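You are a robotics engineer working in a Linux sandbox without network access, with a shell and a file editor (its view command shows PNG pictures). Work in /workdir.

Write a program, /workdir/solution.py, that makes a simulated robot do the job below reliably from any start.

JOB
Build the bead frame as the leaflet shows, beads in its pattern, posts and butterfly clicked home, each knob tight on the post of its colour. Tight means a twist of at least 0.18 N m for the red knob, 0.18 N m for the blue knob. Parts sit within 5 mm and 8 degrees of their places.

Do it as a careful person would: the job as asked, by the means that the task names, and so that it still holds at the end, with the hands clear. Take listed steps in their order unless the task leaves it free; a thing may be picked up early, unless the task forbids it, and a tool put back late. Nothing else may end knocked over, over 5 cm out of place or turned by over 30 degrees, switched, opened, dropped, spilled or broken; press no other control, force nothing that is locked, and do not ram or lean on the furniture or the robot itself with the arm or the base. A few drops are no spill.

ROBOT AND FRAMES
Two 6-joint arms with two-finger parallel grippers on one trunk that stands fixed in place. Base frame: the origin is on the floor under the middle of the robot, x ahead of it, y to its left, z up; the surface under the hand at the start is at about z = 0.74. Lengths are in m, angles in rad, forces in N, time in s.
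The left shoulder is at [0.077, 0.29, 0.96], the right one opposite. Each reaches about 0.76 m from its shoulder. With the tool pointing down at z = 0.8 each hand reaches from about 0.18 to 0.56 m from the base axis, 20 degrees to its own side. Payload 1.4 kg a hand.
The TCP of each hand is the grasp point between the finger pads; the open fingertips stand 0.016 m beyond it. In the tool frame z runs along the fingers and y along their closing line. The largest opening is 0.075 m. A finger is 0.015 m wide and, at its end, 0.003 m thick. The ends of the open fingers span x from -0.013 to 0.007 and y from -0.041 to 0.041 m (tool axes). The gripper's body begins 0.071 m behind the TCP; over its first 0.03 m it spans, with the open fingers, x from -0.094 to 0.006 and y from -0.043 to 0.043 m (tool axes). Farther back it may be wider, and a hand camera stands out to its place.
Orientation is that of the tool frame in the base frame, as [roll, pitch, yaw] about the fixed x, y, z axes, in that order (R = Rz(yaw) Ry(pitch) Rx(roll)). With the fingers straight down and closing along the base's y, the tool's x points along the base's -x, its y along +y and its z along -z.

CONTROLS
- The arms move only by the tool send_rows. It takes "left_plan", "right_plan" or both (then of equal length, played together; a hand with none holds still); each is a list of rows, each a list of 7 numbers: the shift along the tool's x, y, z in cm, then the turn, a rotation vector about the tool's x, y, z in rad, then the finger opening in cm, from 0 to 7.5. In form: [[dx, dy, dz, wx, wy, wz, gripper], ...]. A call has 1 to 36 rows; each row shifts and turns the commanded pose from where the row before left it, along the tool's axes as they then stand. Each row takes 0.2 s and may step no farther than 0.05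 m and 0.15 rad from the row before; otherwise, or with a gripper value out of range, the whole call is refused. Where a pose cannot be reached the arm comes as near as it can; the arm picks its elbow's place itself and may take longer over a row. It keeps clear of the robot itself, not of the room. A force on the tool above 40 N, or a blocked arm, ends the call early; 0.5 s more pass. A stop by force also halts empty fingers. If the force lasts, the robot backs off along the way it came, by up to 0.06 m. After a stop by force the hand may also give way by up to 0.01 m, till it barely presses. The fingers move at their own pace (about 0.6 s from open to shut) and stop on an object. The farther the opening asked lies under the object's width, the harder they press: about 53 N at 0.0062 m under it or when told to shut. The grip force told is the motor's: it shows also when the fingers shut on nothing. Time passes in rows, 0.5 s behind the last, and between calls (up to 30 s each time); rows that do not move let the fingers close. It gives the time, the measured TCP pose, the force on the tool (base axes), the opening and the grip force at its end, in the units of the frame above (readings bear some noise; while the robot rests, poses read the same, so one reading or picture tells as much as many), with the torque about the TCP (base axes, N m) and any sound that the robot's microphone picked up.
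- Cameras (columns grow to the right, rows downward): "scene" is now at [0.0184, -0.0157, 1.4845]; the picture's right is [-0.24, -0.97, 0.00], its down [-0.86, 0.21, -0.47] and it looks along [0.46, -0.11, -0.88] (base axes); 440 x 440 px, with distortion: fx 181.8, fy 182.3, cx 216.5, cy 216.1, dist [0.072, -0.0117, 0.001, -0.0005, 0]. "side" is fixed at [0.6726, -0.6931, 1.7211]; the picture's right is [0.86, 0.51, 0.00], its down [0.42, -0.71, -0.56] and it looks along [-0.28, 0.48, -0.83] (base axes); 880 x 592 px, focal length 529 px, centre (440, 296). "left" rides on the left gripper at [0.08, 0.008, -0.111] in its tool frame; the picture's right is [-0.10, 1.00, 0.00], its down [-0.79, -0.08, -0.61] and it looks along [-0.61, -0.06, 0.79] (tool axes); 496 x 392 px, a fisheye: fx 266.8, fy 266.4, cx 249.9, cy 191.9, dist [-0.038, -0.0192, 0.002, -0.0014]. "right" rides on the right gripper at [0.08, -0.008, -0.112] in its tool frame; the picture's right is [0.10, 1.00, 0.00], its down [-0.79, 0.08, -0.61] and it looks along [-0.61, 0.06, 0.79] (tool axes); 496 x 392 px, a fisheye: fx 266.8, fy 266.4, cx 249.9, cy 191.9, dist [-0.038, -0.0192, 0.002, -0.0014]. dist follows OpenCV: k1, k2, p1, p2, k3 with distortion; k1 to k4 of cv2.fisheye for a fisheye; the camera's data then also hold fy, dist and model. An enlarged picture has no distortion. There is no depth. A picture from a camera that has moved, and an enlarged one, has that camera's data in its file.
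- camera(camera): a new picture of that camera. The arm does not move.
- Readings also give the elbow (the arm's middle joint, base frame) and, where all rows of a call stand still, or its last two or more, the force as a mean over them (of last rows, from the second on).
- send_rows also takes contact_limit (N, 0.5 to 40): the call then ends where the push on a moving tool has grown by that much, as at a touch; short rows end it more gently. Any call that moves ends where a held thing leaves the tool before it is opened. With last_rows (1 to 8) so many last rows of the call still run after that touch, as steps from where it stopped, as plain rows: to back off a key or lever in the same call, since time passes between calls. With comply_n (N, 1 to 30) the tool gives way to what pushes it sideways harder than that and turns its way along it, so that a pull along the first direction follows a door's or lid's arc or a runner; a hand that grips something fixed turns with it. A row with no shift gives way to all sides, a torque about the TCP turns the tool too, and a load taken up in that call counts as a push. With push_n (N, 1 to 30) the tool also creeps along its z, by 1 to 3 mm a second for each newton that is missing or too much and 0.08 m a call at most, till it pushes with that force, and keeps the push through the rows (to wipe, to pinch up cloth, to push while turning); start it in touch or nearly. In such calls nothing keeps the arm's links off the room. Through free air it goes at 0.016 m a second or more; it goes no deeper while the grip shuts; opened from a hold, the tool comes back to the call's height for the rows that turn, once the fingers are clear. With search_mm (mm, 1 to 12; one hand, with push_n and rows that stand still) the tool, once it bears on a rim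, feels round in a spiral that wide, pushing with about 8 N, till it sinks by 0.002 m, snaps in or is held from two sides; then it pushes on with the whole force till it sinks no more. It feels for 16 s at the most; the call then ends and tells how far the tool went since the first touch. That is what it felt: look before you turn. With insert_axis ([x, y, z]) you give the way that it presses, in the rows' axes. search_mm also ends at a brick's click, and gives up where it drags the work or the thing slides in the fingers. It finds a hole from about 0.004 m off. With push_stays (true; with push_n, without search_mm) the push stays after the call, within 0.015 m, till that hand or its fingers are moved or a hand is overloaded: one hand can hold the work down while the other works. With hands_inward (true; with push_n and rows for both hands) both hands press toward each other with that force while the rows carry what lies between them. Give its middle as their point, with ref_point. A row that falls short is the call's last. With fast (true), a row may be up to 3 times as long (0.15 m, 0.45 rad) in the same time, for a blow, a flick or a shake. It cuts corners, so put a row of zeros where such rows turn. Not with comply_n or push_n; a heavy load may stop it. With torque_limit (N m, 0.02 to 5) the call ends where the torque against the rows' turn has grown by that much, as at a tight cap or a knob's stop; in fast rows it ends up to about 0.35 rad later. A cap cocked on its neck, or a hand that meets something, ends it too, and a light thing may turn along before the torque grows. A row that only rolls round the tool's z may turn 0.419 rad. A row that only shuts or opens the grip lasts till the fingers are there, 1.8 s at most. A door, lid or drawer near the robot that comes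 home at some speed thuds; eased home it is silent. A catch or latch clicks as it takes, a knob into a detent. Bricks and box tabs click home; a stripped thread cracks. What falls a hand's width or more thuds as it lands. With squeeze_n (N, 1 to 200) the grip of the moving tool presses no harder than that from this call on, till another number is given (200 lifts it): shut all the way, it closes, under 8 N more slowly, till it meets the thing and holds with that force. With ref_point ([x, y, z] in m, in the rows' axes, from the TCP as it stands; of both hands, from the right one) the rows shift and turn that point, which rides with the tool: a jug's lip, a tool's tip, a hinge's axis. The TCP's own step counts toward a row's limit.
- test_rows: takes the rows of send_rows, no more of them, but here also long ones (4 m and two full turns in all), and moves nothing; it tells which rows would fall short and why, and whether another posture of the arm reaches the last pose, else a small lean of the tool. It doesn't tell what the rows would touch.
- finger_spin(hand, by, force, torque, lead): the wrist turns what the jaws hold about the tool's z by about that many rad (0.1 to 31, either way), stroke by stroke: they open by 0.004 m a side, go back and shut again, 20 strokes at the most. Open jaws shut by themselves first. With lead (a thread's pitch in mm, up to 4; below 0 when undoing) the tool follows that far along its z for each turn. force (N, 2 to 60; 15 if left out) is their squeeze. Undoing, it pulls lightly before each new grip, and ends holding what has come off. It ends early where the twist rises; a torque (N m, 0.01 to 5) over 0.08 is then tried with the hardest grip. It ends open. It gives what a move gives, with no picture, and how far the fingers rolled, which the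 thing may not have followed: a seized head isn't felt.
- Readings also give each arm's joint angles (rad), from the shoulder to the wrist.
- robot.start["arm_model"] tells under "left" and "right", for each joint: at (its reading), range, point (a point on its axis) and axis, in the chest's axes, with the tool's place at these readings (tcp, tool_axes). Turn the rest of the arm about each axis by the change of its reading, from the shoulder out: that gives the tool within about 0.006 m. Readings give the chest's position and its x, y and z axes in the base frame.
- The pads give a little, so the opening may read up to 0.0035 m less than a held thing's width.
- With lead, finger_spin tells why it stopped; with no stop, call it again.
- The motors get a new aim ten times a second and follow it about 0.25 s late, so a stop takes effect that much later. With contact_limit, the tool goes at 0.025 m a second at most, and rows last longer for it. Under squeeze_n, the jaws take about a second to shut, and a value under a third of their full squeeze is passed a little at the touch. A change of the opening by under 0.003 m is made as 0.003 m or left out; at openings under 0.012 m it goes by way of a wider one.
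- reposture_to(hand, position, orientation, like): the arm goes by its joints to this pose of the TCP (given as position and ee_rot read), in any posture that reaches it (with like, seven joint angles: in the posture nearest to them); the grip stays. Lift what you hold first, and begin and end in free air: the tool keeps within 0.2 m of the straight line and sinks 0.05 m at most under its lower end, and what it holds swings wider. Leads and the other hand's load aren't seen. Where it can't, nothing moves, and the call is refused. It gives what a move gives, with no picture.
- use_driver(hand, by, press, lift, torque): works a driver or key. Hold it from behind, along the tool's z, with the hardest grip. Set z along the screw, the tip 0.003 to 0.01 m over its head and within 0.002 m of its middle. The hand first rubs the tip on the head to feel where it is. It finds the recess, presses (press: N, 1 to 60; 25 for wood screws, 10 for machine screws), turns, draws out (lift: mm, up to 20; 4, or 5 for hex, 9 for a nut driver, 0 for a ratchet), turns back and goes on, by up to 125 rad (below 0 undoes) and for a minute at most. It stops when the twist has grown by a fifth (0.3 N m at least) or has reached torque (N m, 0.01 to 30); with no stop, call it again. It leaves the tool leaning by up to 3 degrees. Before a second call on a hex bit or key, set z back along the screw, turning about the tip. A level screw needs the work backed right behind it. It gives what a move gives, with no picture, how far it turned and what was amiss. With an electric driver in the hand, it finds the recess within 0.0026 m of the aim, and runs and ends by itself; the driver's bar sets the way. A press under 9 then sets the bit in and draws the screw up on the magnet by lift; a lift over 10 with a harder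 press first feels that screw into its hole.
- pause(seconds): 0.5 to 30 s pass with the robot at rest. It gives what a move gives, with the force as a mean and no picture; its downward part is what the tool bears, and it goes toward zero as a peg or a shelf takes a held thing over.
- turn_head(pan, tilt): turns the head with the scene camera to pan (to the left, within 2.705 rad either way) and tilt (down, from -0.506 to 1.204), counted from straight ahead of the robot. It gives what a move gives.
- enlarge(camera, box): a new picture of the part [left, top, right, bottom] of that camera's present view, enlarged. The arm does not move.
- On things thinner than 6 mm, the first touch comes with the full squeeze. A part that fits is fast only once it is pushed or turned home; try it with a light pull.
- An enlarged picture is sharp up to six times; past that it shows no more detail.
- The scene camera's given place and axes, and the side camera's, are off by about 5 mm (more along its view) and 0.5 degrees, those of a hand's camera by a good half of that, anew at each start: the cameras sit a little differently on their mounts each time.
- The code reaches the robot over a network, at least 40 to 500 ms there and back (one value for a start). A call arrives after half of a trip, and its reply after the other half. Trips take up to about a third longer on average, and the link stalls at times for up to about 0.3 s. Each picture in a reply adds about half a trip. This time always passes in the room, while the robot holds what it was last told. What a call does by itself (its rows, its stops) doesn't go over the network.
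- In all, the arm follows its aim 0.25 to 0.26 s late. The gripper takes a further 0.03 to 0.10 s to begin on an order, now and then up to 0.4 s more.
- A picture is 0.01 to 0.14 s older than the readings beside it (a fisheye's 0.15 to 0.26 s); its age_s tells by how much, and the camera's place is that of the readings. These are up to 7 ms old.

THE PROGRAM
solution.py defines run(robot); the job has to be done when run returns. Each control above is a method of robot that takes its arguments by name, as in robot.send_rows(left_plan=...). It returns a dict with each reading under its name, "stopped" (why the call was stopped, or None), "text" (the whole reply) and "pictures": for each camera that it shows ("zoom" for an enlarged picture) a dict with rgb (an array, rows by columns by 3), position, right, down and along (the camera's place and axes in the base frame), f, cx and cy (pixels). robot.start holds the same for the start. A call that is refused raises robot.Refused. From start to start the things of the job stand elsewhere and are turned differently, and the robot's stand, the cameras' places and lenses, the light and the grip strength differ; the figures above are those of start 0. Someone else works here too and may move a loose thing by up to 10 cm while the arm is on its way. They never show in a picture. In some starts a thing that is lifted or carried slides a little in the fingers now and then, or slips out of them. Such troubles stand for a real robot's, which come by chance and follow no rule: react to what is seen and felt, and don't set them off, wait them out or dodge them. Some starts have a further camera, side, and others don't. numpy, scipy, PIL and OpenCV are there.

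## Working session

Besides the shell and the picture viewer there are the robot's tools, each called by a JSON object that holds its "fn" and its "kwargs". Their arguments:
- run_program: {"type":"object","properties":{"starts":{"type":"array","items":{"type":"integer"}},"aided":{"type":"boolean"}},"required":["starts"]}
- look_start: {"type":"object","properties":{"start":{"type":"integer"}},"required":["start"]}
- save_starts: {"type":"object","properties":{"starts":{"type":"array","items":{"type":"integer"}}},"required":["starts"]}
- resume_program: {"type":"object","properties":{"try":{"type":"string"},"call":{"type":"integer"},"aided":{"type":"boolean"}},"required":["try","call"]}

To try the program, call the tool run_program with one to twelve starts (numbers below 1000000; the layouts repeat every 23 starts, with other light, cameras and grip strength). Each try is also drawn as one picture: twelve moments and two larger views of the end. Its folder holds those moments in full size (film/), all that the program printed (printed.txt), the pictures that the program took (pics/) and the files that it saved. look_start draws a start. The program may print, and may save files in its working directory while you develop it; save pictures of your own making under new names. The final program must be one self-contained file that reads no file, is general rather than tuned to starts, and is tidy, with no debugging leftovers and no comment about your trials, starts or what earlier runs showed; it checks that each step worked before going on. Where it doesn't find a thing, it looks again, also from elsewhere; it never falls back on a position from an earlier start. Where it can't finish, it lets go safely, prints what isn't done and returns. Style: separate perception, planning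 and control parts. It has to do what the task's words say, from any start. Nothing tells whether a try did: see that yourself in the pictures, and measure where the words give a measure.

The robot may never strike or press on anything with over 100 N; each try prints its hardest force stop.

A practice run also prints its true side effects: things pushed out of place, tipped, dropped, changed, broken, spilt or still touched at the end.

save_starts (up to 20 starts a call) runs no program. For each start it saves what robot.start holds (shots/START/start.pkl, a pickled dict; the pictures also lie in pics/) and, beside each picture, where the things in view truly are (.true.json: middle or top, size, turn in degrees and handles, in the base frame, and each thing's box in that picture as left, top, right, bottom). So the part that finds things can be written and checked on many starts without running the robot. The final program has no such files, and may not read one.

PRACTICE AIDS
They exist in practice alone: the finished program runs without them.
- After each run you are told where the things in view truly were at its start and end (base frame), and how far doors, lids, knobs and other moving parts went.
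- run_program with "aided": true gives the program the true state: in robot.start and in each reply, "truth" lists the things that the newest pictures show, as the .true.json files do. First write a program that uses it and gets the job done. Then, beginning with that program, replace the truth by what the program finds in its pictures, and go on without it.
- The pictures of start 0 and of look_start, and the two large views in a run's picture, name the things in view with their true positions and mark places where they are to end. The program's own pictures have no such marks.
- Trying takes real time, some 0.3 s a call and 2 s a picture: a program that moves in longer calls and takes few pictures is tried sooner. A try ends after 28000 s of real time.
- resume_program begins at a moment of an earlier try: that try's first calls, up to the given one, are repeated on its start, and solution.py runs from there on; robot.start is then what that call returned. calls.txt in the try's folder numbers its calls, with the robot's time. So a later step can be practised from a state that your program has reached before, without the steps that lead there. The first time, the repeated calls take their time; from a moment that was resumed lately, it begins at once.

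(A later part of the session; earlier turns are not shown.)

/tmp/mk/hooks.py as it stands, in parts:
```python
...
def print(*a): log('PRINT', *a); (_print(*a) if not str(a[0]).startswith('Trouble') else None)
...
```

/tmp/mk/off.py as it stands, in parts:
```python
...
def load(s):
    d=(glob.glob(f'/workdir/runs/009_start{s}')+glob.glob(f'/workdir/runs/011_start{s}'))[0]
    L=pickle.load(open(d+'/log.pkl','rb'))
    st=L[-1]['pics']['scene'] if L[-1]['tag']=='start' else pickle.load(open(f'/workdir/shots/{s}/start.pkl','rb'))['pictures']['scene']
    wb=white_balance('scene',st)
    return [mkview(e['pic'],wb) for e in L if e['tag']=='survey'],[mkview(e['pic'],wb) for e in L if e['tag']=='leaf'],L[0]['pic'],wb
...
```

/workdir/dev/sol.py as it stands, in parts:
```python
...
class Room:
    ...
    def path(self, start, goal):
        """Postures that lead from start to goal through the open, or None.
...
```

```bash
cd /workdir; cat src/h_workshop.py
```

```text
# ======================================================================================
# The workshop: the looks and moves that every step is made of.
# ======================================================================================

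ASTRAY = 0.025                           # a thing found farther than this from where it was seen needs a new plan


def box_corners(low, high):
    return np.array(list(itertools.product(*zip(low, high))), float)


def corners_of(thing):
    return apply(thing.pose, np.vstack([solid.bounds for solid in thing.shape.solids]))


def stray(shape, a, b):
    """How far the shape's farthest point moves from one pose to the other."""
    return np.linalg.norm(apply(a, shape.corners) - apply(b, shape.corners), axis=1).max()


def nearest_twin(thing, pose):
    """The turn that leaves the thing looking the same and brings it nearest to the pose."""
    twins = thing.shape.twins
    if thing.shape.order > 4:
        twins = twins[::thing.shape.order]
        rest = inverse(thing.pose)[None] @ pose
        twins = np.array([twin @ turn(Z * heading(inverse(twin) @ rest[0])) for twin in twins])
    return min(twins, key=lambda twin: gap(thing.pose @ twin, pose)[1])


class Workshop:
    """Knows what is where on the table, and handles single things."""

    def __init__(self, robot):
        self.robot = robot
        self.arms = {hand: Arm(robot, hand) for hand in SIDES}
        self.models = {hand: arm.model for hand, arm in self.arms.items()}
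        self.cameras = Cameras(robot, self.arms)
        self.things, self.table, self.base, self.pattern, self.leaflet_seen = [], None, None, None, None
        self.margin = 0.035

    def others(self, *things):
        return [thing for thing in self.things if thing not in things]

    def loose(self, kind):
        return [thing for thing in self.things if thing.kind == kind and thing.seat is None]

    def stands_of(self, thing):
        return [stand for stand in self.loose("stand") if in_stand(thing) and overlaps(thing, [stand], 0.002)]

    def nearest_arm(self, point):
        return min(self.arms.values(), key=lambda arm: arm.model.reach(point))

    def room(self, arm, margin=None):
        things = self.others(arm.load.thing) if arm.load else self.things
        load = arm.load and (arm.load.thing, arm.load.pose)
        return Room(arm.model, things, max(arm.width, arm.opening), load, margin or self.margin)

    # ---- moving ----

    def go(self, arm, joints):
        """Moves to a posture by a roomy way; failing that, it first edges out of where it is, then takes a narrow way."""
        route = self.room(arm).path(arm.joints, joints)
        if route is None and self.back_away(arm, 0.0, self.margin):
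            route = self.room(arm).path(arm.joints, joints)
        for margin in (0.012, 0.005):
            route = self.room(arm, margin).path(arm.joints, joints) if route is None else route
        if route is None:
            raise Trouble(f"there is no clear way for the {arm.hand} arm")
        arm.follow(route)

    def travel(self, arm, joints):
        """Moves one arm through the open, with the other out of its way."""
        for other in self.arms.values():
            if other is not arm:
                self.park(other)
        self.go(arm, joints)

    def park(self, arm):
        """Takes the arm out of the head's view; a load stays over the table."""
        if arm.load:
            self.go(arm, WAITING)
        elif not arm.parked:
            self.go(arm, PARKED)

    def set_fingers(self, arm, opening):
        """Opens or shuts empty fingers, at a place where nothing is in their way."""
        rooms = [Room(arm.model, self.things, width) for width in np.linspace(arm.width, opening, 5)]
        if min(room.clearance(arm.joints[None])[0] for room in rooms) < 0.007:
            self.travel(arm, WAITING)
        arm.fingers(opening)

    def back_away(self, arm, least=0.01, roomy=ROOMY):
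        way = self.room(arm).way_out(arm.pose, least, roomy)
        if way is not None:
            arm.glide(way)
        return way is not None

    # ---- looking ----

    def view_from_above(self):
        for arm in self.arms.values():
            self.park(arm)
        tiles = [box_corners((x, y, TABLE), (x + 0.42, y + 0.42, TABLE)) for x in (0.1, 0.5) for y in (-1.0, -0.6, -0.2, 0.2)]
        return top_view([self.cameras.look("scene", tile, 0.01) for tile in tiles])

    def read_leaflet(self):
        tiles = [box_corners((0.6, y, TABLE), (0.8, y + 0.6, TABLE + 0.3)) for y in (-0.75, -0.2)]
        axes = LOOKING_DOWN @ turn(X * 50 * DEG)[:3, :3]
        views = [self.cameras.look("scene", tile) for tile in tiles]
        pose, _ = find_leaflet(stitch(views, axes, 600, (450, 220), (850, 420)))
        halves = [apply(pose @ SHEET_POSE, box_corners((0, y, 0), (0, y + SHEET[0] / 2, SHEET[1])))
                  for y in (-SHEET[0] / 2, 0)]
        views = [self.cameras.look("scene", half, 0.02) for half in halves]
        return read_pattern(stitch(views, axes, 1000, (750, 350), (1400, 700)), pose)

    def survey(self):
        """Reads the leaflet, and finds the table and what lies on it."""
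        for arm in self.arms.values():
            if not arm.parked:
                arm.follow(np.array([arm.joints, np.r_[arm.joints[0], PARKED[1:]], PARKED]))
        for pan, tilt in ((0.0, 0.85), (0.25, 0.7), (-0.3, 0.7), HEAD):
            self.cameras.turn_head(pan, tilt)
            self.pattern, pose = self.read_leaflet()
            if self.pattern:
                break
        self.cameras.turn_head(*HEAD)
        top = self.view_from_above()
        self.table = find_table(top)
        self.leaflet_seen = level(pose)
        self.things = find_kit(top, [Thing("leaflet", self.leaflet_seen)], self.table)
        if not self.pattern or not self.loose("base"):
            raise Trouble("the leaflet's pattern or the base is not to be made out")
        self.base = self.loose("base")[0]

    def look_again(self):
        """Finds the frame anew, and the loose things that have left their places."""
        top, leaflet = self.view_from_above(), self.loose("leaflet")[0]
        correction = self.cameras.pose("scene") @ inverse(self.cameras.head)
        leaflet.pose = grounded(correction @ self.leaflet_seen, self.leaflet_seen, leaflet.shape, top.eye)
        held = [arm.load.thing for arm in self.arms.values() if arm.load]
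        built = [thing for thing in self.things if thing.seat is not None]
        kept = [thing for thing in self.others(self.base, *built)
                if thing is leaflet or thing in held or thing.faint and thing.sure
                or still_there(top, thing, self.others(thing))]
        if self.base not in held:
            pose = find_frame(top, self.frame_solids(built), self.base.pose, kept, self.table)
            if pose is None:
                raise Trouble("the frame is not to be found")
            self.set_base(pose)
        self.things = find_kit(top, kept + [self.base] + built, self.table, fallen=True)

    def take_stock(self):
        """Looks at the table anew, and searches for the parts that the head does not make out."""
        self.look_again()
        for kind, count in KIT.items():
            while len(self.loose(kind)) < count and (found := self.spot(kind, 0.2) or self.search(kind)):
                found.faint = True
                self.things.append(found)

    def spot(self, kind, least):
        """A further part of this kind that the head makes out with so much merit and a hand's camera confirms, or None."""
        hints = find_kind(self.view_from_above(), kind, 2, self.things, self.table, True, least)
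        return next((thing for thing in hints if self.make_sure(thing)), None)

    def search(self, kind):
        """A further part of this kind, or None. The hands' cameras look for it, first where the head sees least."""
        points, bodies = map_points(TABLE + 0.015)[::10, ::10].reshape(-1, 3), bodies_of(self.things)
        free = np.min([solid.distance(apply(inverse(pose), points)) for pose, solid in bodies], axis=0) > 0.01
        points = points[free & on_table(points, self.table) & (reaches(self.models, points).min(1) < 0.75)]
        unseen = np.where(hidden(self.cameras.pose("scene")[:3, 3], points, bodies + self.cameras.blinds("scene")), 1, 0.05)
        near = np.linalg.norm(points[:, None] - points, axis=2) < 0.12
        for _ in range(14):
            middle = np.argmax(near @ unseen)
            arm = self.nearest_arm(points[middle])
            sought = points[near[middle] & (unseen > 0.3 * unseen[near[middle]].max())]
            for joints in lookouts(self.room(arm), sought, self.things, 1, 0.35):
                if self.room(arm).path(arm.joints, joints) is not None:
                    self.travel(arm, joints)
                    view = self.cameras.look(arm.hand, sought, 0.1)
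                    if found := find_kind(view, kind, 1, self.things, self.table, fallen=True):
                        return found[0]
                    in_view = sample(view.valid, view.pixels(points)) > 0.99
                    unseen[in_view & ~hidden(view.eye, points, bodies + view.blinds)] *= 0.02
            unseen[near[middle]] *= 0.4
        return None

    def make_sure(self, thing):
        """Looks from near by how a thing lies; false if it is not to be seen there."""
        arm = self.nearest_arm(thing.centre)
        for _ in self.viewpoints(arm, thing, 2, here=False):
            view = self.cameras.look(arm.hand, corners_of(thing), 0.03)
            for found in find_kind(view, thing.kind, 1, self.others(thing), self.table, fallen=True):
                log('  made sure', thing.kind, round(lean(thing.pose) / DEG), round(lean(found.pose) / DEG), round(found.merit, 2), mm(np.r_[found.centre - thing.centre, 0, 0, 0]))
                thing.pose, thing.sure = found.pose, True
                return True
        return False

    def calibrate(self, count):
        """Shows the base to all cameras, to learn how the arms and the cameras truly stand."""
        base, calibration = self.base, self.cameras.calibration
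        others = bodies_of(self.others(base))
        for arm in self.arms.values():
            self.park(arm)
        overview = self.cameras.look("scene", corners_of(base), 0.02)
        first = fit_outline([overview], base.shape.solids, base.pose, spread(base.pose, [0.01] * 3, [0.03] * 3), others)
        if first.support < 0.5:
            raise Trouble("the base is not where it was seen")
        calibration.new_place(base.pose)
        calibration.add("scene", overview, first)

        def unmoved():
            again = self.cameras.look("scene", corners_of(base), 0.02)
            pose = again.pose @ inverse(overview.pose) @ first.pose
            fit = fit_outline([again], base.shape.solids, pose, spread(pose, [0.0003] * 3, [0.001] * 3), others, 2.0)
            log('  unmoved', round(fit.merit, 2), round(first.merit, 2), fit.seen)
            return fit.seen > 60 and fit.merit > 0.8 * first.merit

        for arm in self.arms.values():
            todo = lookouts(self.room(arm), apply(base.pose, base.shape.skin[::25]), self.others(base), count)
            while todo:
                joints = todo.pop(int(np.argmin([np.abs(joints - arm.joints).max() for joints in todo])))
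                if self.room(arm).path(arm.joints, joints) is None:
                    continue
                self.travel(arm, joints)
                view = self.cameras.look(arm.hand, corners_of(base), 0.04)
                if not unmoved():
                    self.park(arm)
                    if not unmoved():
                        raise Trouble("the base has been moved")
                doubt = spread(base.pose, [0.012] * 3, [0.05] * 3, pivot=view.eye)
                start = rough_match(view, base.shape.solids, base.pose, doubt, others)
                fit = fit_outline([view], base.shape.solids, base.pose, doubt, others, 16.0, start)
                if fit.support > 0.5:
                    calibration.add(arm.hand, view, fit)
                    base.pose = calibration.solve()

    def measure(self, name, solids, pose, others, doubts, turns=(0,), also=()):
        """Fits solids to a new view, within the first of the doubts that will do, and then to close-ups if it is coarse.

        also holds views from other cameras that count as well.
        """
        corners = apply(pose, np.vstack([solid.bounds for solid in solids]))
        view, best = self.cameras.look(name, corners, 0.014), None
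        for doubt in doubts:
            fit = locate([view, *also], solids, pose, doubt, others, turns)
            if best is None or fit.merit > (best[0].merit + 1) / 2 or fit.support > 0.5 > best[0].support:
                best = fit, doubt
            if best[0].merit > 0.85:
                break
        fit, doubt = best
        if fit.support < 0.5 or fit.seen < 15:
            return None
        if view.focal < 1.8 * self.cameras.lenses[name]["f"]:
            return self.refine(name, solids, pose, others, doubt, fit.pose, fit.pose, also)
        return fit.pose

    def refine(self, name, solids, pose, others, doubt, start, otherwise=None, also=()):
        """Fits solids to close-ups, beginning at start and, if that does not do, at the pose that the doubt is about."""
        views, fits = self.cameras.close_ups(name, [(start, solid) for solid in solids], others), []
        for begin in (start, pose):
            if views and not any(fit.merit > 0.85 for fit in fits):
                fits.append(fit_outline([*views, *also], solids, pose, doubt, others, 8.0, begin))
        best = max(fits, key=lambda fit: fit.merit, default=None)
        return best.pose if best and best.support > 0.55 else otherwise

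    def examine(self, name, thing, *doubts, also=()):
        """The thing's pose in a new view of the place where it should be, or None."""
        turns = np.array([0, 1, -1]) * 15 * DEG if "knob" in thing.kind else (0,)
        pose = self.measure(name, thing.shape.details, thing.pose, bodies_of(self.others(thing)), doubts, turns, also)
        return None if pose is None else pose @ nearest_twin(Thing(thing.kind, pose), thing.pose)

    def find_again(self, arm, thing):
        """Measures a resting thing with the hand's camera; false if it is not seen about where it was."""
        tilt = 0.05 if thing.kind in STAND_DEPTH else 0.01
        if thing.seat is None:
            foot = apply(thing.pose, thing.shape.corners)[:, 2].min()
            floors = [TABLE + STAND_TOP - STAND_DEPTH[thing.kind]] if in_stand(thing) else []
            floors += [] if self.stands_of(thing) and floors else [TABLE]
            thing.pose = raised(thing.pose, min((floor - foot for floor in floors), key=abs))
        pose = self.examine(arm.hand, thing,
                            spread(thing.pose, (0.003, 0.003, 0.002), (0.006, 0.006, 0.06), pivot=thing.centre),
                            spread(thing.pose, (0.007, 0.007, 0.003), (tilt, tilt, 0.2), pivot=thing.centre))
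        if pose is not None:
            thing.pose = pose
        return pose is not None

    def viewpoints(self, arm, thing, count, here=True):
        """Pauses here where the arm is, and then at further places from which its camera sees the thing."""
        if here and not arm.parked:
            yield
        points = apply(thing.pose, thing.shape.skin[::len(thing.shape.skin) // 40 + 1])
        for joints in lookouts(self.room(arm), points, self.others(thing), count, 0.3):
            if self.room(arm).path(arm.joints, joints) is not None:
                self.travel(arm, joints)
                yield

    def check_load(self, arm, also=()):
        """Measures how the load sits between the fingers. It may have swung about the pads, or slid, mostly downward."""
        load, tool = arm.load, arm.pose
        axes = tool[:3, :3] @ spins(1, np.arctan2(-tool[2, 0], -tool[2, 2]))
        slides = (0.0015, 0.0015, 0.02), (0.0015, 0.002, 0.15), (0.003, 0.010, 0.05), (0.010, 0.015, 0.2)
        doubts = [spread(load.thing.pose, (aside, 0.001, down), (0.008, swing, 0.008), axes, tool[:3, 3])
                  for aside, down, swing in slides]
        pose = self.examine(arm.hand, load.thing, *doubts, also=also)
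        if pose is not None:
            load.thing.pose, load.pose = pose, inverse(arm.pose) @ pose
        return pose is not None

    def hangs(self, arm, stand, height):
        """Whether the stand is seen so far above the table rather than on it."""
        view = self.cameras.look(arm.hand, corners_of(stand), 0.02)
        others = [(arm.load.thing.pose, solid) for solid in arm.load.thing.shape.solids]
        resting, hanging = (
            locate([view], stand.shape.solids, pose, spread(pose, [0.003] * 3, [tilt] * 3, pivot=arm.pose[:3, 3]), others)
            for pose, tilt in ((stand.pose, 0.01), (raised(stand.pose, height), 0.05)))
        return hanging.pose[2, 3] > TABLE + 0.012 and hanging.merit > max(0.55, resting.merit + 0.15)

    def head_views(self, thing):
        """A view of the thing from the head, set right by the frame's top bar in it; none if that is hidden."""
        bar = next((rail for rail in self.things if rail.kind == "rail" and rail.seat is not None), self.base)
        view = self.cameras.look("scene", np.vstack([corners_of(thing), corners_of(bar)]), 0.01)
        doubt = spread(bar.pose, [0.003] * 3, [0.003] * 3)
        fit = fit_outline([view], bar.shape.details, bar.pose, doubt, bodies_of(self.others(bar)))
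        log('  head view', mm(difference(fit.pose, bar.pose)), round(fit.support, 2), fit.seen)
        view.pose, view.play = bar.pose @ inverse(fit.pose) @ view.pose, 0.001 if thing.shape.tall else 0.0003
        return [view] if fit.support > 0.6 and fit.seen > 60 else []

    def watch_load(self, arm):
        """Measures with the head's camera where a long load is, at the height that the arm gives it."""
        load = arm.load
        pose = self.examine("scene", load.thing, spread(load.thing.pose, (0.003, 0.003, 0.0005), (0.003, 0.003, 0.02)))
        if pose is not None:
            load.thing.pose, load.pose = pose, inverse(arm.pose) @ pose
        return pose is not None

    def set_base(self, pose):
        self.base.pose = pose
        for thing in self.things:
            if thing.seat is not None:
                thing.pose = pose @ thing.seat

    def frame_solids(self, parts):
        return self.base.shape.solids + [Solid(apply(thing.seat, solid.corners), solid.colour)
                                         for thing in parts for solid in thing.shape.details]

    def check_frame(self, name, just_seen=False):
        """Measures the base, with the posts and the rail if they are on it."""
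        firm = [thing for thing in self.things if thing.seat is not None and thing.kind.endswith(("post", "rail"))]
        solids = self.frame_solids(firm)
        others, guess = bodies_of(self.others(self.base, *firm)), level(self.base.pose)
        doubt = spread(guess, (0.004, 0.004, 0.002), (0.006, 0.006, 0.015))
        pose = self.refine(name, solids, guess, others, doubt, self.base.pose) if just_seen else None
        if pose is None:
            pose = self.measure(name, solids, guess, others, [doubt])
        if pose is not None:
            self.set_base(pose)
        return pose is not None

    # ---- handling ----

    def grip(self, plan):
        """Comes up to the thing, looking twice whether it is still there, and shuts the fingers on it."""
        arm, thing, seen = self.arms[plan.hand], plan.thing, plan.thing.centre
        self.set_fingers(arm, opening_for(plan.width))
        room, tool = self.room(arm), thing.pose @ plan.grasp
        stops = [inverse(tool) @ stop for least in (0.065, 0.03) if (stop := room.way_out(tool, least)) is not None]
        if not stops:
            raise Trouble(f"there is no way in to the {thing.kind}")
        self.travel(arm, arm.model.solve(tool @ stops[0]))
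        found = self.find_again(arm, thing)
        if found and len(stops) > 1 and np.linalg.norm(thing.centre - seen) < ASTRAY:
            arm.creep(thing.pose @ plan.grasp @ stops[1])
            found = self.find_again(arm, thing)
        if not found or np.linalg.norm(thing.centre - seen) > ASTRAY:
            thing.failed_grasps.append(plan.grasp)
            thing.sure = found
            raise Trouble(f"the {thing.kind} is not where it was seen")
        tool = thing.pose @ plan.grasp
        arm.creep(*between(tool @ stops[-1], tool, 4))
        log('  gripping', mm(difference(arm.pose, tool)))
        if gap(arm.pose, tool)[0] < 0.007:
            arm.fingers(0)
        if abs(arm.width + 0.0015 - plan.width) > 0.005:
            thing.failed_grasps.append(plan.grasp)
            raise Trouble(f"the {arm.hand} hand has missed the {thing.kind}")
        return arm

    def take(self, plan):
        """Grips the thing and lifts it clear; if it sticks in its stand, both are set down again."""
        arm, thing = self.grip(plan), plan.thing
        tool, stands, middle = thing.pose @ plan.grasp, self.stands_of(thing), thing.centre
        lifted = raised(tool, lift_height(thing))
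        way = wriggle(tool, thing) if in_stand(thing) else between(tool, lifted, 4)[:-1]
        arm.load = Load(thing, inverse(plan.grasp), plan.width)
        arm.glide(*way, lifted)
        if gap(arm.pose, lifted)[0] > 0.008:
            arm.creep(lifted, lifted)
        if stands and self.hangs(arm, stands[0], (arm.pose - tool)[2, 3]):
            arm.glide(tool, step=0.006)
            thing.failed_grasps.append(plan.grasp)
            self.let_go(arm)
            raise Trouble(f"the {thing.kind} sticks in its stand")
        if stands and self.check_load(arm) and (slid := (arm.pose - tool)[2, 3] - (thing.centre - middle)[2]) > 0.004:
            log('SLID', slid)
            arm.glide(raised(lifted, slid))
        return arm

    def let_go(self, arm):
        """Opens the fingers a little and backs away."""
        arm.load = None
        arm.fingers(opening_for(arm.width, 0.0055))
        self.back_away(arm, 0.03)

    def put_down(self, arm, pose):
        self.travel(arm, arm.model.solve(raised(pose, 0.028) @ inverse(arm.load.pose)))
        self.check_load(arm)
        tool = pose @ inverse(arm.load.pose)
        lowest = min(apply(tool, solid.corners)[:, 2].min() for solid in gripper_solids(arm.width) + camera_solids(arm.hand))
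        tool = raised(tool, max(-0.002, TABLE + 0.001 - lowest))
        arm.creep(raised(tool, 0.018), raised(tool, 0.010))
        arm.glide(tool, step=0.005)
        log('  putting', mm(difference(arm.pose, tool)))
        if gap(arm.pose, tool)[0] > 0.015:
            raise Trouble(f"the {arm.hand} hand does not get down to the table")
        thing = arm.load.thing
        arm.relax()
        arm.fingers(opening_for(arm.load.width, 0.0015))
        self.robot.pause(seconds=1)
        self.let_go(arm)
        thing.pose, thing.faint = settled(thing.shape, pose), False
        if not any(self.find_again(arm, thing) for _ in self.viewpoints(arm, thing, 1)):
            thing.sure = False
            raise Trouble(f"the {thing.kind} has not stayed where it was put")

    def rake_into_reach(self, thing):
        """Rakes a thing over the table with the fingertips or a tall load; false if they cannot get there."""
        arm = self.nearest_arm(thing.centre)
        for _ in range(3):
            plan, seen = rake(arm.model, thing, self.others(thing, arm.load and arm.load.thing), arm.load), thing.centre
            if plan is None:
                return False
            tools, way = plan
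            if not arm.load:
                self.set_fingers(arm, 0)
            self.travel(arm, arm.model.solve(tools[0]))
            if not self.find_again(arm, thing):
                thing.sure = False
                raise Trouble(f"the {thing.kind} is not where it was seen")
            if np.linalg.norm(thing.centre - seen) < 0.004:
                break
        tools = frame(thing.centre - seen) @ tools
        log('  rake', thing.kind, thing.centre.round(3), round(np.arccos(-tools[0, 2, 2]) / DEG), apply(tools[0], Z * FINGERTIP) - thing.centre, way)
        arm.creep(*tools[1:])
        thing.pose = frame(way) @ thing.pose
        if not self.find_again(arm, thing):
            raise Trouble(f"the {thing.kind} has not come along")
        return True

    def recover(self):
        """Gets the hands clear after a mishap, and looks at the table anew."""
        for arm in self.arms.values():
            if arm.load and arm.width < arm.load.width - 0.008:
                self.things.remove(arm.load.thing)
                arm.load = None
            if not arm.parked:
                if not arm.load and arm.opening == 0:
                    arm.fingers(opening_for(arm.width, 0.006))
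                self.back_away(arm, 0.0)
        self.look_again()
```

```bash
cd /workdir; cat src/i_job.py
```

```text
# ======================================================================================
# The job.
# ======================================================================================

TWIST = 0.36                             # what a knob is tightened to: twice the twist asked for, as its reading is rough
BESIDE = 0.012                           # a part that has strayed so far on its way down has missed its place


class Aim:
    """A held part on its way down to its seat. The offset is what touches have taught."""

    def __init__(self, arm, base, step, seat):
        self.arm, self.base, self.step, self.seat, self.offset = arm, base, step, seat, np.zeros(3)

    def tool(self, height):
        """The tool's pose that holds the part so far above its seat."""
        return frame(self.offset + Z * height) @ self.base.pose @ self.seat @ inverse(self.arm.load.pose)

    @property
    def miss(self):
        """From the seat to the part, at the end that goes in."""
        thing = self.arm.load.thing
        foot = thing.shape.centre * (1 - np.sign(self.seat[2, 2]))
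        return apply(thing.pose, foot) - apply(self.base.pose @ self.seat, foot) - self.offset

    @property
    def wide(self):
        """The level miss, at the worse end of a long part."""
        turn_miss = difference(self.arm.pose, self.tool(0))[5]
        return np.linalg.norm(self.miss[:2]) + abs(turn_miss) * self.arm.load.thing.shape.corners[:, 0].max()

    @property
    def height(self):
        return self.miss[2]

    def learn(self, excess):
        """The part has touched while it seemed so much too high. Pictures leave most doubt along the line of sight."""
        sight = unit((self.arm.pose @ self.arm.model.mount)[:3, 3] - apply(self.base.pose @ self.seat, Z * 0))
        self.offset = np.clip(self.offset + sight * excess / max(sight[2], 0.4), -0.008, 0.008)


class Job(Workshop):
    def __init__(self, robot):
        super().__init__(robot)
        self.steps, self.done, self.site, self.errands = [], 0, None, 3

    @property
    def mishaps(self):
        """Besides troubles and refusals: what a calculation raises when a picture gives it nothing to work on."""
        return Trouble, self.robot.Refused, ValueError, IndexError, np.linalg.LinAlgError, cv2.error

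    def persist(self, action, *arguments, tries=6):
        """Does the action, recovering and beginning it again when it runs into trouble."""
        for attempt in range(tries):
            try:
                if attempt and self.base:
                    self.recover()
                return action(*arguments)
            except self.mishaps as trouble:
                log(traceback.format_exc() * (not isinstance(trouble, Trouble)))
                print(f"Trouble: {trouble}.")
        raise Trouble("the same step has failed again and again")

    def do(self):
        self.persist(self.survey, tries=3)
        self.steps = building_steps(self.pattern)
        self.persist(self.calibrate, 6)
        self.margin = 0.02
        self.persist(self.take_stock)
        self.persist(self.set_up_base)
        self.persist(self.calibrate, 3)
        for step in self.steps:
            self.persist(self.build, step)
            self.done += 1

    # ---- getting things ready ----

    def holder(self):
        return next((arm for arm in self.arms.values() if arm.load), None)

    def shift_thing(self, plan):
        """Carries out a transfer on the table; false if there is none."""
        if plan:
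            self.put_down(self.take(plan), plan.end)
        return bool(plan)

    def bring_nearer(self, loose, goal):
        """Moves one of the loose things to a place from which it is easier to bring to the goal."""
        if not any(self.shift_thing(stopover(self.models, thing, self.others(thing), self.table, goal)) for thing in loose):
            if not any(self.rake_into_reach(thing) for thing in loose if not in_stand(thing)):
                raise Trouble(f"no {loose[0].kind} is within reach")

    def far_things(self):
        """The parts that only a rod or a post in the hand can rake nearer."""
        return [thing for thing in self.things if thing.seat is None and not in_stand(thing) and self.errands
                and beyond_fingers(self.nearest_arm(thing.centre).model, thing, self.others(thing))]

    def run_errands(self, arm):
        """Rakes such parts nearer while the hand has a tall part for it; only so many errands may go wrong."""
        for _ in range(3):
            far = [thing for thing in self.far_things() if self.nearest_arm(thing.centre) is arm]
            if not far:
                return
            self.errands -= 1
            self.check_load(arm)
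            drawn = self.rake_into_reach(far[0])
            self.errands += 1
            if not drawn:
                return

    def empty_hand(self):
        """Puts what is held on a free place of the table."""
        arm = self.holder()
        if arm:
            load = arm.load
            self.check_load(arm)
            pose = resting_place(self.models, arm.hand, load, self.others(load.thing), self.table)
            if pose is None:
                raise Trouble(f"there is no place to put the {load.thing.kind}")
            self.put_down(arm, pose)

    def clear_up_doubts(self):
        """From afar a fallen part looks much the same on any side, so a hand's camera has the last word."""
        for thing in [thing for thing in self.things if not thing.sure and thing.seat is None]:
            if thing.shape.radius < 0.05 and not self.make_sure(thing):
                self.things.remove(thing)
            elif "post" in thing.kind and not in_stand(thing):
                self.make_sure(thing)

    def make_way(self, thing, on_site):
        """Moves a part that lies on the building site, or that the frame would hem in; true if it has done so."""
        step = next((step for step in self.steps[::-1] if step.kind == thing.kind), None)
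        if step is None or in_stand(thing):
            return False
        built = frame_before(step, self.steps, self.site)
        if not on_site and not hemmed_in(self.models, thing, self.others(thing, self.base), built):
            return False
        return self.shift_thing(stopover(self.models, thing, self.others(thing), self.table, step.goal(self.site), built))

    def set_up_base(self):
        """Clears a place where both hands can work from above, and puts the base there.

        A part that is still in the way after two tries to move it rules that place out.
        """
        self.empty_hand()
        tried = []
        for _ in range(12):
            self.clear_up_doubts()
            sites = [(site, in_way) for site, in_way in building_sites(self.models, self.base, self.things, self.table)
                     if all(tried.count(thing) < 2 for thing in in_way)]
            if not sites:
                break
            self.site, in_way = sites[0]
            suspects = [thing for thing in self.others(self.base) if thing in in_way or thing not in tried]
            moved = [thing for thing in suspects if self.make_way(thing, thing in in_way)]
            tried += set(moved + in_way)
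            if moved:
                self.look_again()
            elif not in_way:
                goal = Goal([self.site], 0.02)
                if self.shift_thing(Planner(self.models, self.base, self.others(self.base)).transfer(goal)):
                    return
                self.bring_nearer([self.base], goal)
        raise Trouble("there is no room to build in")

    def fetch(self, step):
        """Gets a part for the step into a hand that can build it in."""
        goal, arm = step.goal(self.base.pose), self.holder()
        if arm and arm.load.thing.kind == step.kind and arm.load.failures < 3 and self.check_load(arm):
            if self.end_for(arm, goal) is not None:
                return arm
        self.empty_hand()
        self.clear_up_doubts()
        if not self.loose(step.kind):
            self.look_again()
            self.clear_up_doubts()
        if not self.loose(step.kind):
            if not (found := self.spot(step.kind, 0.2) or self.search(step.kind)):
                raise Trouble(f"no {step.kind} is to be found")
            self.things.append(found)
        for _ in range(4):
            loose = sorted(self.loose(step.kind), key=lambda thing: reaches(self.models, thing.centre).min())
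            plans = [plan for stick in loose if stick.shape.tall for thing in self.far_things() if (plan := errand(
                self.models, self.nearest_arm(thing.centre).hand, stick, thing, self.others(stick, thing), goal))]
            plans = plans or [plan for thing in loose
                              if (plan := Planner(self.models, thing, self.others(thing)).transfer(goal))]
            if plans:
                return self.take(min(plans, key=lambda plan: plan.cost))
            self.bring_nearer(loose, goal)
        raise Trouble(f"no {step.kind} can be brought to its place")

    # ---- aiming ----

    def end_for(self, arm, goal):
        load = arm.load
        planner = Planner(self.models, load.thing, self.others(load.thing))
        return planner.best_end(arm.hand, inverse(load.pose), load.width, goal)

    def hover(self, arm, step):
        """Brings the load to above its place, and measures it and the frame."""
        for _ in range(2):
            end = self.end_for(arm, step.goal(self.base.pose))
            if end is None:
                raise Trouble(f"the {step.kind} sits too far askew in the hand")
            aim = Aim(arm, self.base, step, inverse(self.base.pose) @ end)
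            self.travel(arm, arm.model.solve(self.showing(aim)))
            if self.size_up(aim) < 0.012:
                break
        return aim

    def showing(self, aim):
        arm, tool = aim.arm, aim.tool(aim.step.depth + HOVER + 0.016)
        if aim.step.kind == "rail":
            return tool
        head = self.cameras.pose("scene")
        return showing_pose(self.room(arm), tool, arm.load, self.others(arm.load.thing), self.base.pose, head)

    def size_up(self, aim):
        """Measures the load and the frame, and tells how far the load has moved in the fingers."""
        load, before = aim.arm.load, aim.arm.load.pose
        self.check_load(aim.arm)
        sighted = self.sight(aim)
        if (load.thing.kind in STAND_DEPTH or not sighted) and (also := self.head_views(load.thing)):
            self.check_load(aim.arm, also=also)
        elif not sighted:
            raise Trouble("the frame is not where it was seen")
        return stray(load.thing.shape, load.pose, before)

    def sight(self, aim, just_seen=False):
        """Measures the frame under the load. The rail hides it from the hand's camera, so the head's looks at both."""
        if aim.step.kind == "rail":
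            return self.check_frame("scene", just_seen) and self.watch_load(aim.arm)
        return self.check_frame(aim.arm.hand, just_seen)

    def align(self, aim):
        """Sinks to just above the first touch, looking and correcting on the way."""
        arm, rise = aim.arm, aim.step.depth + HOVER
        arm.creep(aim.tool(rise + 0.010), aim.tool(rise + 0.006))
        for extra in (0.002, 0.0, -0.001, -0.002):
            self.sight(aim, True)
            log('  miss', mm(np.r_[aim.miss, difference(arm.pose, aim.tool(0))[3:]]))
            if extra <= 0 and aim.wide < (0.0015 if aim.step.slide else 0.0008):
                break
            arm.creep(aim.tool(rise + extra))

    def aim_at_rod(self, aim):
        """A rod leans a little in its hole; this aims a bead at its top."""
        rod = min((thing for thing in self.things if thing.kind == "rod"),
                  key=lambda thing: np.linalg.norm(thing.centre - (self.base.pose @ aim.seat)[:3, 3]))
        foot, top = sorted(apply(rod.pose, np.outer((0, ROD_LENGTH), Z)), key=lambda point: point[2])
        doubt = spread(rod.pose, [0.0003] * 3, (0.015, 0.015, 0.001), pivot=foot + Z * ROD_DEPTH / 2)
        pose = self.examine(aim.arm.hand, rod, doubt)
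        if pose is not None:
            aim.offset = np.clip(apply(pose @ inverse(rod.pose), top) - top, -0.004, 0.004) * (1, 1, 0)

    # ---- building in ----

    def bear_down(self, aim, height, force=5):
        """Sinks with a light push till the part goes no farther or is at this height."""
        for _ in range(5):
            before = aim.height
            aim.arm.press(force, rows=int(np.clip((before - height) / 0.002, 4, 16)))
            log('  bear', mm(np.r_[aim.miss, 0, 0, 0]))
            if before - aim.height < 0.001 or aim.wide > BESIDE or aim.height < height + 0.002 and aim.step.slide:
                break

    def draw_out(self, aim):
        aim.arm.relax()
        aim.arm.glide(raised(aim.arm.pose, max(0.004, aim.step.depth + HOVER + 0.008 - aim.height)), step=0.008)

    def try_again(self, aim):
        """Lifts the load off and measures it anew; what touches have taught holds only if it has not slid."""
        self.draw_out(aim)
        aim.arm.glide(self.showing(aim))
        grasp = inverse(aim.arm.load.pose)
        self.size_up(aim)
        if gap(grasp, inverse(aim.arm.load.pose))[0] > 0.003:
            aim.offset = np.zeros(3)

    def plug_in(self, aim):
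        """Sets a part into its hole, as far as a light push takes it."""
        arm, step = aim.arm, aim.step
        inside = step.short + min(0.005, (step.depth - step.short) / 2)
        for attempt in range(4):
            self.align(aim)
            self.bear_down(aim, step.short - 0.002)
            touch = aim.height
            if touch > max(step.depth - 0.006, inside - 0.0008) and (attempt > 1 or not arm.load.thing.shape.tall):
                arm.press(8, 4)
                self.bear_down(aim, step.short - 0.002)
            if step.short + 0.003 < aim.height < step.depth - 0.006 and aim.wide < 0.005:
                self.bear_down(aim, step.short, 9)
            if aim.height < (step.depth - 0.009 if "post" in step.kind else inside) and aim.wide < BESIDE:
                return
            aim.learn(touch - step.depth + (0.002 if arm.load.thing.shape.tall else 0.0005))
            log('LEARNED', aim.offset * 1000)
            self.try_again(aim)
        raise Trouble(f"the {step.kind} does not go in")

    def seen_miss(self, aim):
        """The miss as the hand's camera sees it; the readings are off by what the arm gives under a push."""
        before = self.base.pose
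        self.check_load(aim.arm)
        self.sight(aim, True)
        miss = aim.miss
        self.set_base(before)
        log('  seen', mm(np.r_[miss, 0, 0, 0]))
        return miss

    def put_on_stud(self, aim):
        """Sets a knob over the end of its stud. It sinks so little there that it takes a look to tell."""
        arm, step = aim.arm, aim.step
        for _ in range(5):
            self.align(aim)
            for search in (0, 4):
                if search:
                    arm.press(8, search)
                self.bear_down(aim, step.short - 0.002)
                miss = self.seen_miss(aim)
                if miss[2] < (step.short + step.depth) / 2 and np.linalg.norm(miss[:2]) < BESIDE / 2:
                    return
            aim.learn(np.clip(miss[2] - step.depth, -0.002, 0.002))
            log('LEARNED', aim.offset * 1000)
            self.try_again(aim)
        raise Trouble(f"the {step.kind} does not go on its stud")

    def thread_on(self, aim):
        """Puts a bead over its rod, and takes it down as far as the hand has room."""
        arm, step, load = aim.arm, aim.step, aim.arm.load
        for _ in range(4):
            self.aim_at_rod(aim)
            self.align(aim)
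            self.bear_down(aim, step.depth - 0.016)
            if aim.height > step.depth - 0.010:
                arm.press(6, 6)
                self.bear_down(aim, step.depth - 0.016)
            if aim.height < step.depth - 0.010 and aim.wide < BESIDE:
                break
            self.try_again(aim)
        else:
            raise Trouble(f"the {step.kind} does not go over the rod")
        planner, end = Planner(self.models, load.thing, self.others(load.thing)), self.base.pose @ aim.seat
        height = planner.descent(arm.hand, inverse(load.pose), load.width, end, step.goal(self.base.pose))[1]
        aim.offset = np.zeros(3)
        arm.glide(aim.tool(min(height, step.depth - 0.02) + 0.002), step=0.005, contact_limit=14)
        log('  release', mm(np.r_[aim.miss, 0, 0, 0]), height)

    def lay_on(self, aim):
        """Sets the rail over both studs. Where it rests on one, more pushing would tip it and wedge it on the other."""
        arm, step = aim.arm, aim.step
        for _ in range(4):
            self.align(aim)
            for force in (5, 5, 5, 7, 9):
                arm.press(force, rows=int(np.clip(aim.height / 0.002, 4, 16)))
                if aim.height > 0.012:
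                    self.check_load(arm)
                tip = POST_PLACES["blue"] * abs(arm.load.thing.pose[2, 0])
                log('  lay', mm(np.r_[aim.miss, 0, 0, 0]), round(tip * 1000, 1))
                if not 0.0025 < aim.height < step.depth - 0.005 or tip > 0.004:
                    break
            if aim.height < 0.005 and aim.wide < BESIDE:
                return
            arm.relax()
            arm.glide(aim.tool(aim.height + tip), step=0.004, swing=0.02)
            self.try_again(aim)
        raise Trouble("the rail does not go over the studs")

    def click_home(self, arm):
        """Pushes harder and harder till the part is heard to snap in; false if it is not, or if it gives way sideways."""
        start, snaps = arm.pose, arm.snaps
        for force in (9, 13, 17, 21, 25, 30):
            if arm.snaps > snaps or np.linalg.norm(difference(arm.pose, start)[:2]) > 0.008:
                break
            arm.brace(force - 3)
            arm.press(force)
            log('  click', force, mm(difference(arm.pose, start)))
        arm.brace(0)
        arm.press(1)
        return arm.snaps > snaps

    def set_in(self, step):
        """Fetches a part and puts it in its place; a knob is left on the start of its thread, still in the fingers."""
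        arm = self.fetch(step)
        if arm.load.thing.shape.tall:
            self.run_errands(arm)
        aim, snaps = self.hover(arm, step), arm.snaps
        ways = {"rail": self.lay_on, "red knob": self.put_on_stud, "blue knob": self.put_on_stud}
        try:
            ways.get(step.kind, self.thread_on if step.slide else self.plug_in)(aim)
        except Trouble:
            arm.load.failures += 1
            if arm.width > arm.load.width - 0.008:
                self.draw_out(aim)
            raise
        down, step.part, arm.load = aim.height < 0.006, arm.load.thing, None
        step.part.seat = raised(aim.seat, step.short * step.kind.endswith("knob"))
        self.set_base(self.base.pose)
        if step.clicks:
            step.clicked = arm.snaps > snaps or down and self.click_home(arm)
            if not step.clicked:
                arm.relax()
        if not step.kind.endswith("knob"):
            self.let_go(arm)
        return arm

    def press_home(self, step):
        """Takes hold afresh of a part that stands in its hole, and pushes it in."""
        part = step.part
        plan = Planner(self.models, part, self.others(part)).transfer(Goal([part.pose], 0.0, slant=step.slant))
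        if plan is None:
            raise Trouble(f"there is no way to get hold of the {part.kind}")
        arm = self.grip(plan)
        step.clicked = self.click_home(arm)
        self.let_go(arm)
        if not step.clicked:
            part.failed_grasps.append(plan.grasp)
            raise Trouble(f"the {part.kind} has not clicked home")
        return arm

    def grip_knob(self, arm, knob):
        """Shuts the fingers on a knob on its stud, with the wrist wound back for a stroke."""
        arm.fingers(0.050)
        if not arm.at(knob):
            tools = about_knob(knob, np.arange(0, 360, 10) * DEG)
            tool = tools[np.argmax(arm.model.slack(arm.model.solve(tools)))]
            self.travel(arm, arm.model.solve(raised(tool, 0.03)))
            self.follow_knob(arm, knob)
            arm.creep(*between(arm.pose, stroke(arm.model, knob, arm.pose, 1)[0], 3))
        arm.glide(*stroke(arm.model, knob, arm.pose, 1)[::2], swing=0.14)
        self.follow_knob(arm, knob)
        arm.creep(stroke(arm.model, knob, arm.pose, 1)[0])
        arm.fingers(0)

    def follow_knob(self, arm, knob):
        """Measures how far down the knob has come, and where it has taken the frame."""
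        pose = self.examine(arm.hand, knob, spread(knob.pose, [0.003] * 3, (0.006, 0.006, 0.3), pivot=knob.centre))
        if pose is None:
            raise Trouble(f"the {knob.kind} is not to be seen on its stud")
        knob.seat = flat(*knob.seat[:2, 3], heading(inverse(self.base.pose) @ pose), pose[2, 3] - self.base.pose[2, 3])
        self.set_base(shift(*(pose - knob.pose)[:2, 3]) @ self.base.pose)

    def tighten(self, arm, tools, drag):
        """Turns through a stroke in small steps; true as soon as the twist has got high enough."""
        twists = [0.0]
        for tool in tools[1:]:
            twists.append(arm.glide(tool, swing=0.14)[arm.hand + "_moment"][2] - drag)
            if np.mean(twists[-2:]) > TWIST or twists[-1] > 1.5 * TWIST:
                log('  twists', np.round(twists[-6:], 2))
                return True
        return False

    def screw_tight(self, arm, step):
        """Turns the knob down in long strokes, and from near its seat on in small steps till it is tight."""
        knob, drags, resists, highest = step.part, [0.08], False, step.short
        for number in range(24):
            if number or not arm.at(knob):
                self.grip_knob(arm, knob)
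            height, tools = knob.seat[2, 3] - step.seat[2, 3], stroke(arm.model, knob, arm.pose, -1)[::2]
            highest = max(highest, height)
            log('  stroke', round(height * 1000, 2), resists, drags[-1])
            if highest - height < step.short - 0.0035 and not resists:
                push = {"push_n": 3} if highest - height < 0.002 else {}
                reply = arm.glide(*tools, swing=0.14, torque_limit=0.4, **push)
                drags.append(reply[arm.hand + "_moment"][2])
                resists = bool(reply["stopped"]) or drags[-1] > 0.28
            elif self.tighten(arm, tools, np.clip(np.median(drags), 0.04, 0.15)):
                arm.fingers(0.050)
                self.back_away(arm, 0.03)
                knob.seat = frame(step.seat[:3, 3], knob.seat[:3, :3])
                return
            else:
                resists = False
        raise Trouble(f"the {knob.kind} does not get tight")

    def reclaim(self, step):
        """After a mishap with a part that was let go in its place: it counts as loose again if it turns up elsewhere."""
        step.setbacks += 1
        if found := self.spot(step.kind, 0.5) or step.setbacks == 2 and self.search(step.kind):
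            self.things = self.others(step.part) + [found]
            step.part, step.clicked, step.setbacks = None, False, 0

    def build(self, step):
        """Does one step of the leaflet, or what is left of it after a mishap."""
        if step.part:
            self.reclaim(step)
        elif step is self.steps[0] and stray(self.base.shape, self.base.pose, self.site) > 0.03:
            self.set_up_base()
        arm = self.nearest_arm(step.part.centre) if step.part else self.set_in(step)
        if step.kind.endswith("knob"):
            self.screw_tight(arm, step)
        if step.clicks and not step.clicked:
            arm = self.press_home(step)
        self.inspect(arm, step)

    def inspect(self, arm, step):
        """Looks whether the part, now let go, sits in its place."""
        part = step.part
        for _ in self.viewpoints(arm, part, 3):
            if self.check_frame(arm.hand) and self.find_again(arm, part):
                off = part.centre - apply(self.base.pose @ step.seat, part.shape.centre)
                log('RESULT', part.kind, mm(np.r_[off, 0, 0, 0]))
                self.set_base(self.base.pose)
                sight = unit(part.centre - self.cameras.pose(arm.hand)[:3, 3])
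                if np.linalg.norm(off - 0.5 * sight * (off @ sight)) < 0.005:
                    return
        raise Trouble(f"the {part.kind} is not in its place")

    def wind_up(self):
        """Leaves the hands empty and clear, and says what is left to do."""
        for action in [self.empty_hand] + [functools.partial(self.park, arm) for arm in self.arms.values()]:
            try:
                action()
            except self.mishaps as trouble:
                print(f"Trouble: {trouble}.")
        left = [step.kind for step in self.steps[self.done:]] if self.steps else ["everything"]
        print("Not built in: " + ", ".join(left) + "." if left else "The bead frame is built.")


def run(robot):
    job = Job(robot)
    try:
        job.do()
    except Trouble as trouble:
        print(f"Giving up: {trouble}.")
    job.wind_up()
```

```bash
cd /workdir; python3 - <<'E'
import json,glob,os
fs=sorted(glob.glob('runs/051_start211/pics/*.json'))
for f in fs:
    n=int(os.path.basename(f)[:3])
    if 420<=n<=545:
        d=json.load(open(f))
        print(n, os.path.basename(f)[4:-5], [round(x,3) for x in d['position']], round(d.get('f',0)), d.get('age_s'), d.get('t'))
E
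sed -n '445,500p' runs/051_start211/calls.txt | tr '\n' ';'; ls runs/051_start211/film
```

```text
420 zoom [0.254, 0.048, 0.994] 572 0.245 None
421 zoom [0.254, 0.048, 0.994] 572 0.229 None
422 zoom [0.254, 0.048, 0.994] 246 0.219 None
423 zoom [0.254, 0.048, 0.994] 749 0.233 None
425 zoom [0.255, 0.049, 0.991] 594 0.22 None
426 zoom [0.255, 0.049, 0.991] 594 0.221 None
427 zoom [0.255, 0.049, 0.991] 246 0.231 None
428 zoom [0.255, 0.049, 0.991] 745 0.229 None
430 zoom [0.255, 0.049, 0.99] 594 0.228 None
431 zoom [0.255, 0.049, 0.99] 594 0.242 None
432 zoom [0.255, 0.049, 0.99] 246 0.223 None
433 zoom [0.255, 0.049, 0.99] 745 0.214 None
440 zoom [0.237, 0.04, 1.034] 173 0.233 None
441 zoom [0.237, 0.04, 1.034] 173 0.237 None
442 zoom [0.237, 0.04, 1.034] 247 0.228 None
443 zoom [0.237, 0.04, 1.034] 591 0.218 None
444 zoom [0.237, 0.04, 1.034] 771 0.242 None
448 zoom [0.31, 0.302, 0.965] 1061 0.232 None
449 zoom [0.31, 0.302, 0.965] 1061 0.213 None
451 zoom [0.305, 0.314, 0.933] 923 0.227 None
452 zoom [0.305, 0.314, 0.933] 923 0.241 None
466 zoom [0.025, -0.011, 1.49] 522 0.032 None
467 zoom [0.025, -0.011, 1.49] 614 0.043 None
468 zoom [0.025, -0.011, 1.49] 692 0.024 None
469 zoom [0.025, -0.011, 1.49] 588 0.044 None
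470 zoom [0.025, -0.011, 1.49] 734 0.025 None
471 zoom [0.025, -0.011, 1.49] 828 0.046 None
472 zoom [0.025, -0.011, 1.49] 911 0.033 None
473 zoom [0.025, -0.011, 1.49] 811 0.041 None
475 zoom [0.375, 0.457, 0.935] 558 0.225 None
476 zoom [0.375, 0.457, 0.935] 558 0.226 None
478 zoom [0.304, 0.248, 0.92] 411 0.217 None
479 zoom [0.304, 0.248, 0.92] 411 0.241 None
483 zoom [0.289, 0.273, 0.965] 1135 0.226 None
484 zoom [0.289, 0.273, 0.965] 1135 0.223 None
486 zoom [0.286, 0.287, 0.931] 976 0.214 None
487 zoom [0.286, 0.287, 0.931] 976 0.231 None
495 zoom [0.497, 0.361, 1.108] 806 0.225 None
496 zoom [0.497, 0.361, 1.108] 806 0.229 None
497 zoom [0.497, 0.361, 1.108] 325 0.234 None
498 zoom [0.025, -0.011, 1.49] 850 0.024 None
499 zoom [0.497, 0.361, 1.108] 808 0.229 None
500 zoom [0.497, 0.361, 1.108] 1503 0.233 None
503 zoom [0.499, 0.361, 1.095] 651 0.228 None
504 zoom [0.499, 0.361, 1.095] 651 0.239 None
505 zoom [0.499, 0.361, 1.095] 1030 0.22 None
506 zoom [0.499, 0.361, 1.095] 311 0.227 None
508 zoom [0.499, 0.362, 1.092] 660 0.234 None
509 zoom [0.499, 0.362, 1.092] 660 0.235 None
510 zoom [0.499, 0.362, 1.092] 974 0.215 None
511 zoom [0.499, 0.362, 1.092] 306 0.24 None
516 zoom [0.495, 0.348, 1.062] 261 0.231 None
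517 zoom [0.495, 0.348, 1.063] 261 0.241 None
520 zoom [0.518, 0.33, 0.975] 116 0.234 None
521 zoom [0.518, 0.33, 0.975] 116 0.224 None
523 zoom [0.472, 0.187, 0.974] 116 0.221 None
524 zoom [0.472, 0.187, 0.974] 116 0.235 None
525 zoom [0.472, 0.187, 0.974] 252 0.242 None
526 zoom [0.472, 0.186, 0.974] 1074 0.243 None
527 zoom [0.472, 0.187, 0.974] 1074 0.244 None
528 zoom [0.472, 0.187, 0.974] 901 0.228 None
530 zoom [0.432, 0.349, 1.01] 116 0.224 None
531 zoom [0.432, 0.349, 1.01] 116 0.228 None
534 zoom [0.025, -0.011, 1.49] 522 0.035 None
535 zoom [0.025, -0.011, 1.49] 614 0.049 None
536 zoom [0.025, -0.011, 1.49] 692 0.039 None
537 zoom [0.025, -0.011, 1.49] 588 0.03 None
538 zoom [0.025, -0.011, 1.49] 734 0.041 None
539 zoom [0.025, -0.011, 1.49] 828 0.035 None
540 zoom [0.025, -0.011, 1.49] 911 0.026 None
541 zoom [0.025, -0.011, 1.49] 811 0.039 None
542 zoom [0.025, -0.011, 1.49] 522 0.023 None
543 zoom [0.025, -0.011, 1.49] 614 0.043 None
544 zoom [0.025, -0.011, 1.49] 692 0.041 None
545 zoom [0.025, -0.011, 1.49] 588 0.031 None
445 560.4 s send_rows;446 561.4 s send_rows;447 562.2 s send_rows;448 563.9 s send_rows;449 565.4 s send_rows;450 568.7 s send_rows;451 568.9 s enlarge;452 569.2 s enlarge;453 569.6 s enlarge;454 570.0 s enlarge;455 570.3 s enlarge;456 570.7 s enlarge;457 571.7 s send_rows;458 572.7 s send_rows;459 572.9 s enlarge;460 573.2 s enlarge;461 573.5 s enlarge;462 574.0 s enlarge;463 575.1 s send_rows;464 575.4 s enlarge;465 575.7 s enlarge;466 576.0 s enlarge;467 576.5 s enlarge;468 580.0 s send_rows;469 582.7 s send_rows;470 583.8 s send_rows;471 585.1 s send_rows;472 585.3 s enlarge;473 585.6 s enlarge;474 589.2 s send_rows;475 589.5 s enlarge;476 589.8 s enlarge;477 595.0 s send_rows;478 595.2 s enlarge;479 595.5 s enlarge;480 595.9 s enlarge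;481 596.2 s enlarge;482 596.5 s enlarge;483 597.0 s enlarge;484 600.8 s send_rows;485 601.0 s enlarge;486 601.3 s enlarge;487 602.4 s send_rows;488 605.7 s send_rows;489 605.9 s enlarge;490 606.2 s enlarge;491 606.5 s enlarge;492 606.8 s enlarge;493 607.1 s enlarge;494 607.4 s enlarge;495 607.6 s enlarge;496 607.9 s enlarge;497 613.5 s enlarge;498 613.8 s enlarge;499 614.1 s enlarge;500 614.4 s enlarge;00_0s.png
01_24s.png
02_69s.png
03_91s.png
04_118s.png
05_149s.png
06_207s.png
07_256s.png
08_320s.png
09_401s.png
10_556s.png
11_624s.png
```

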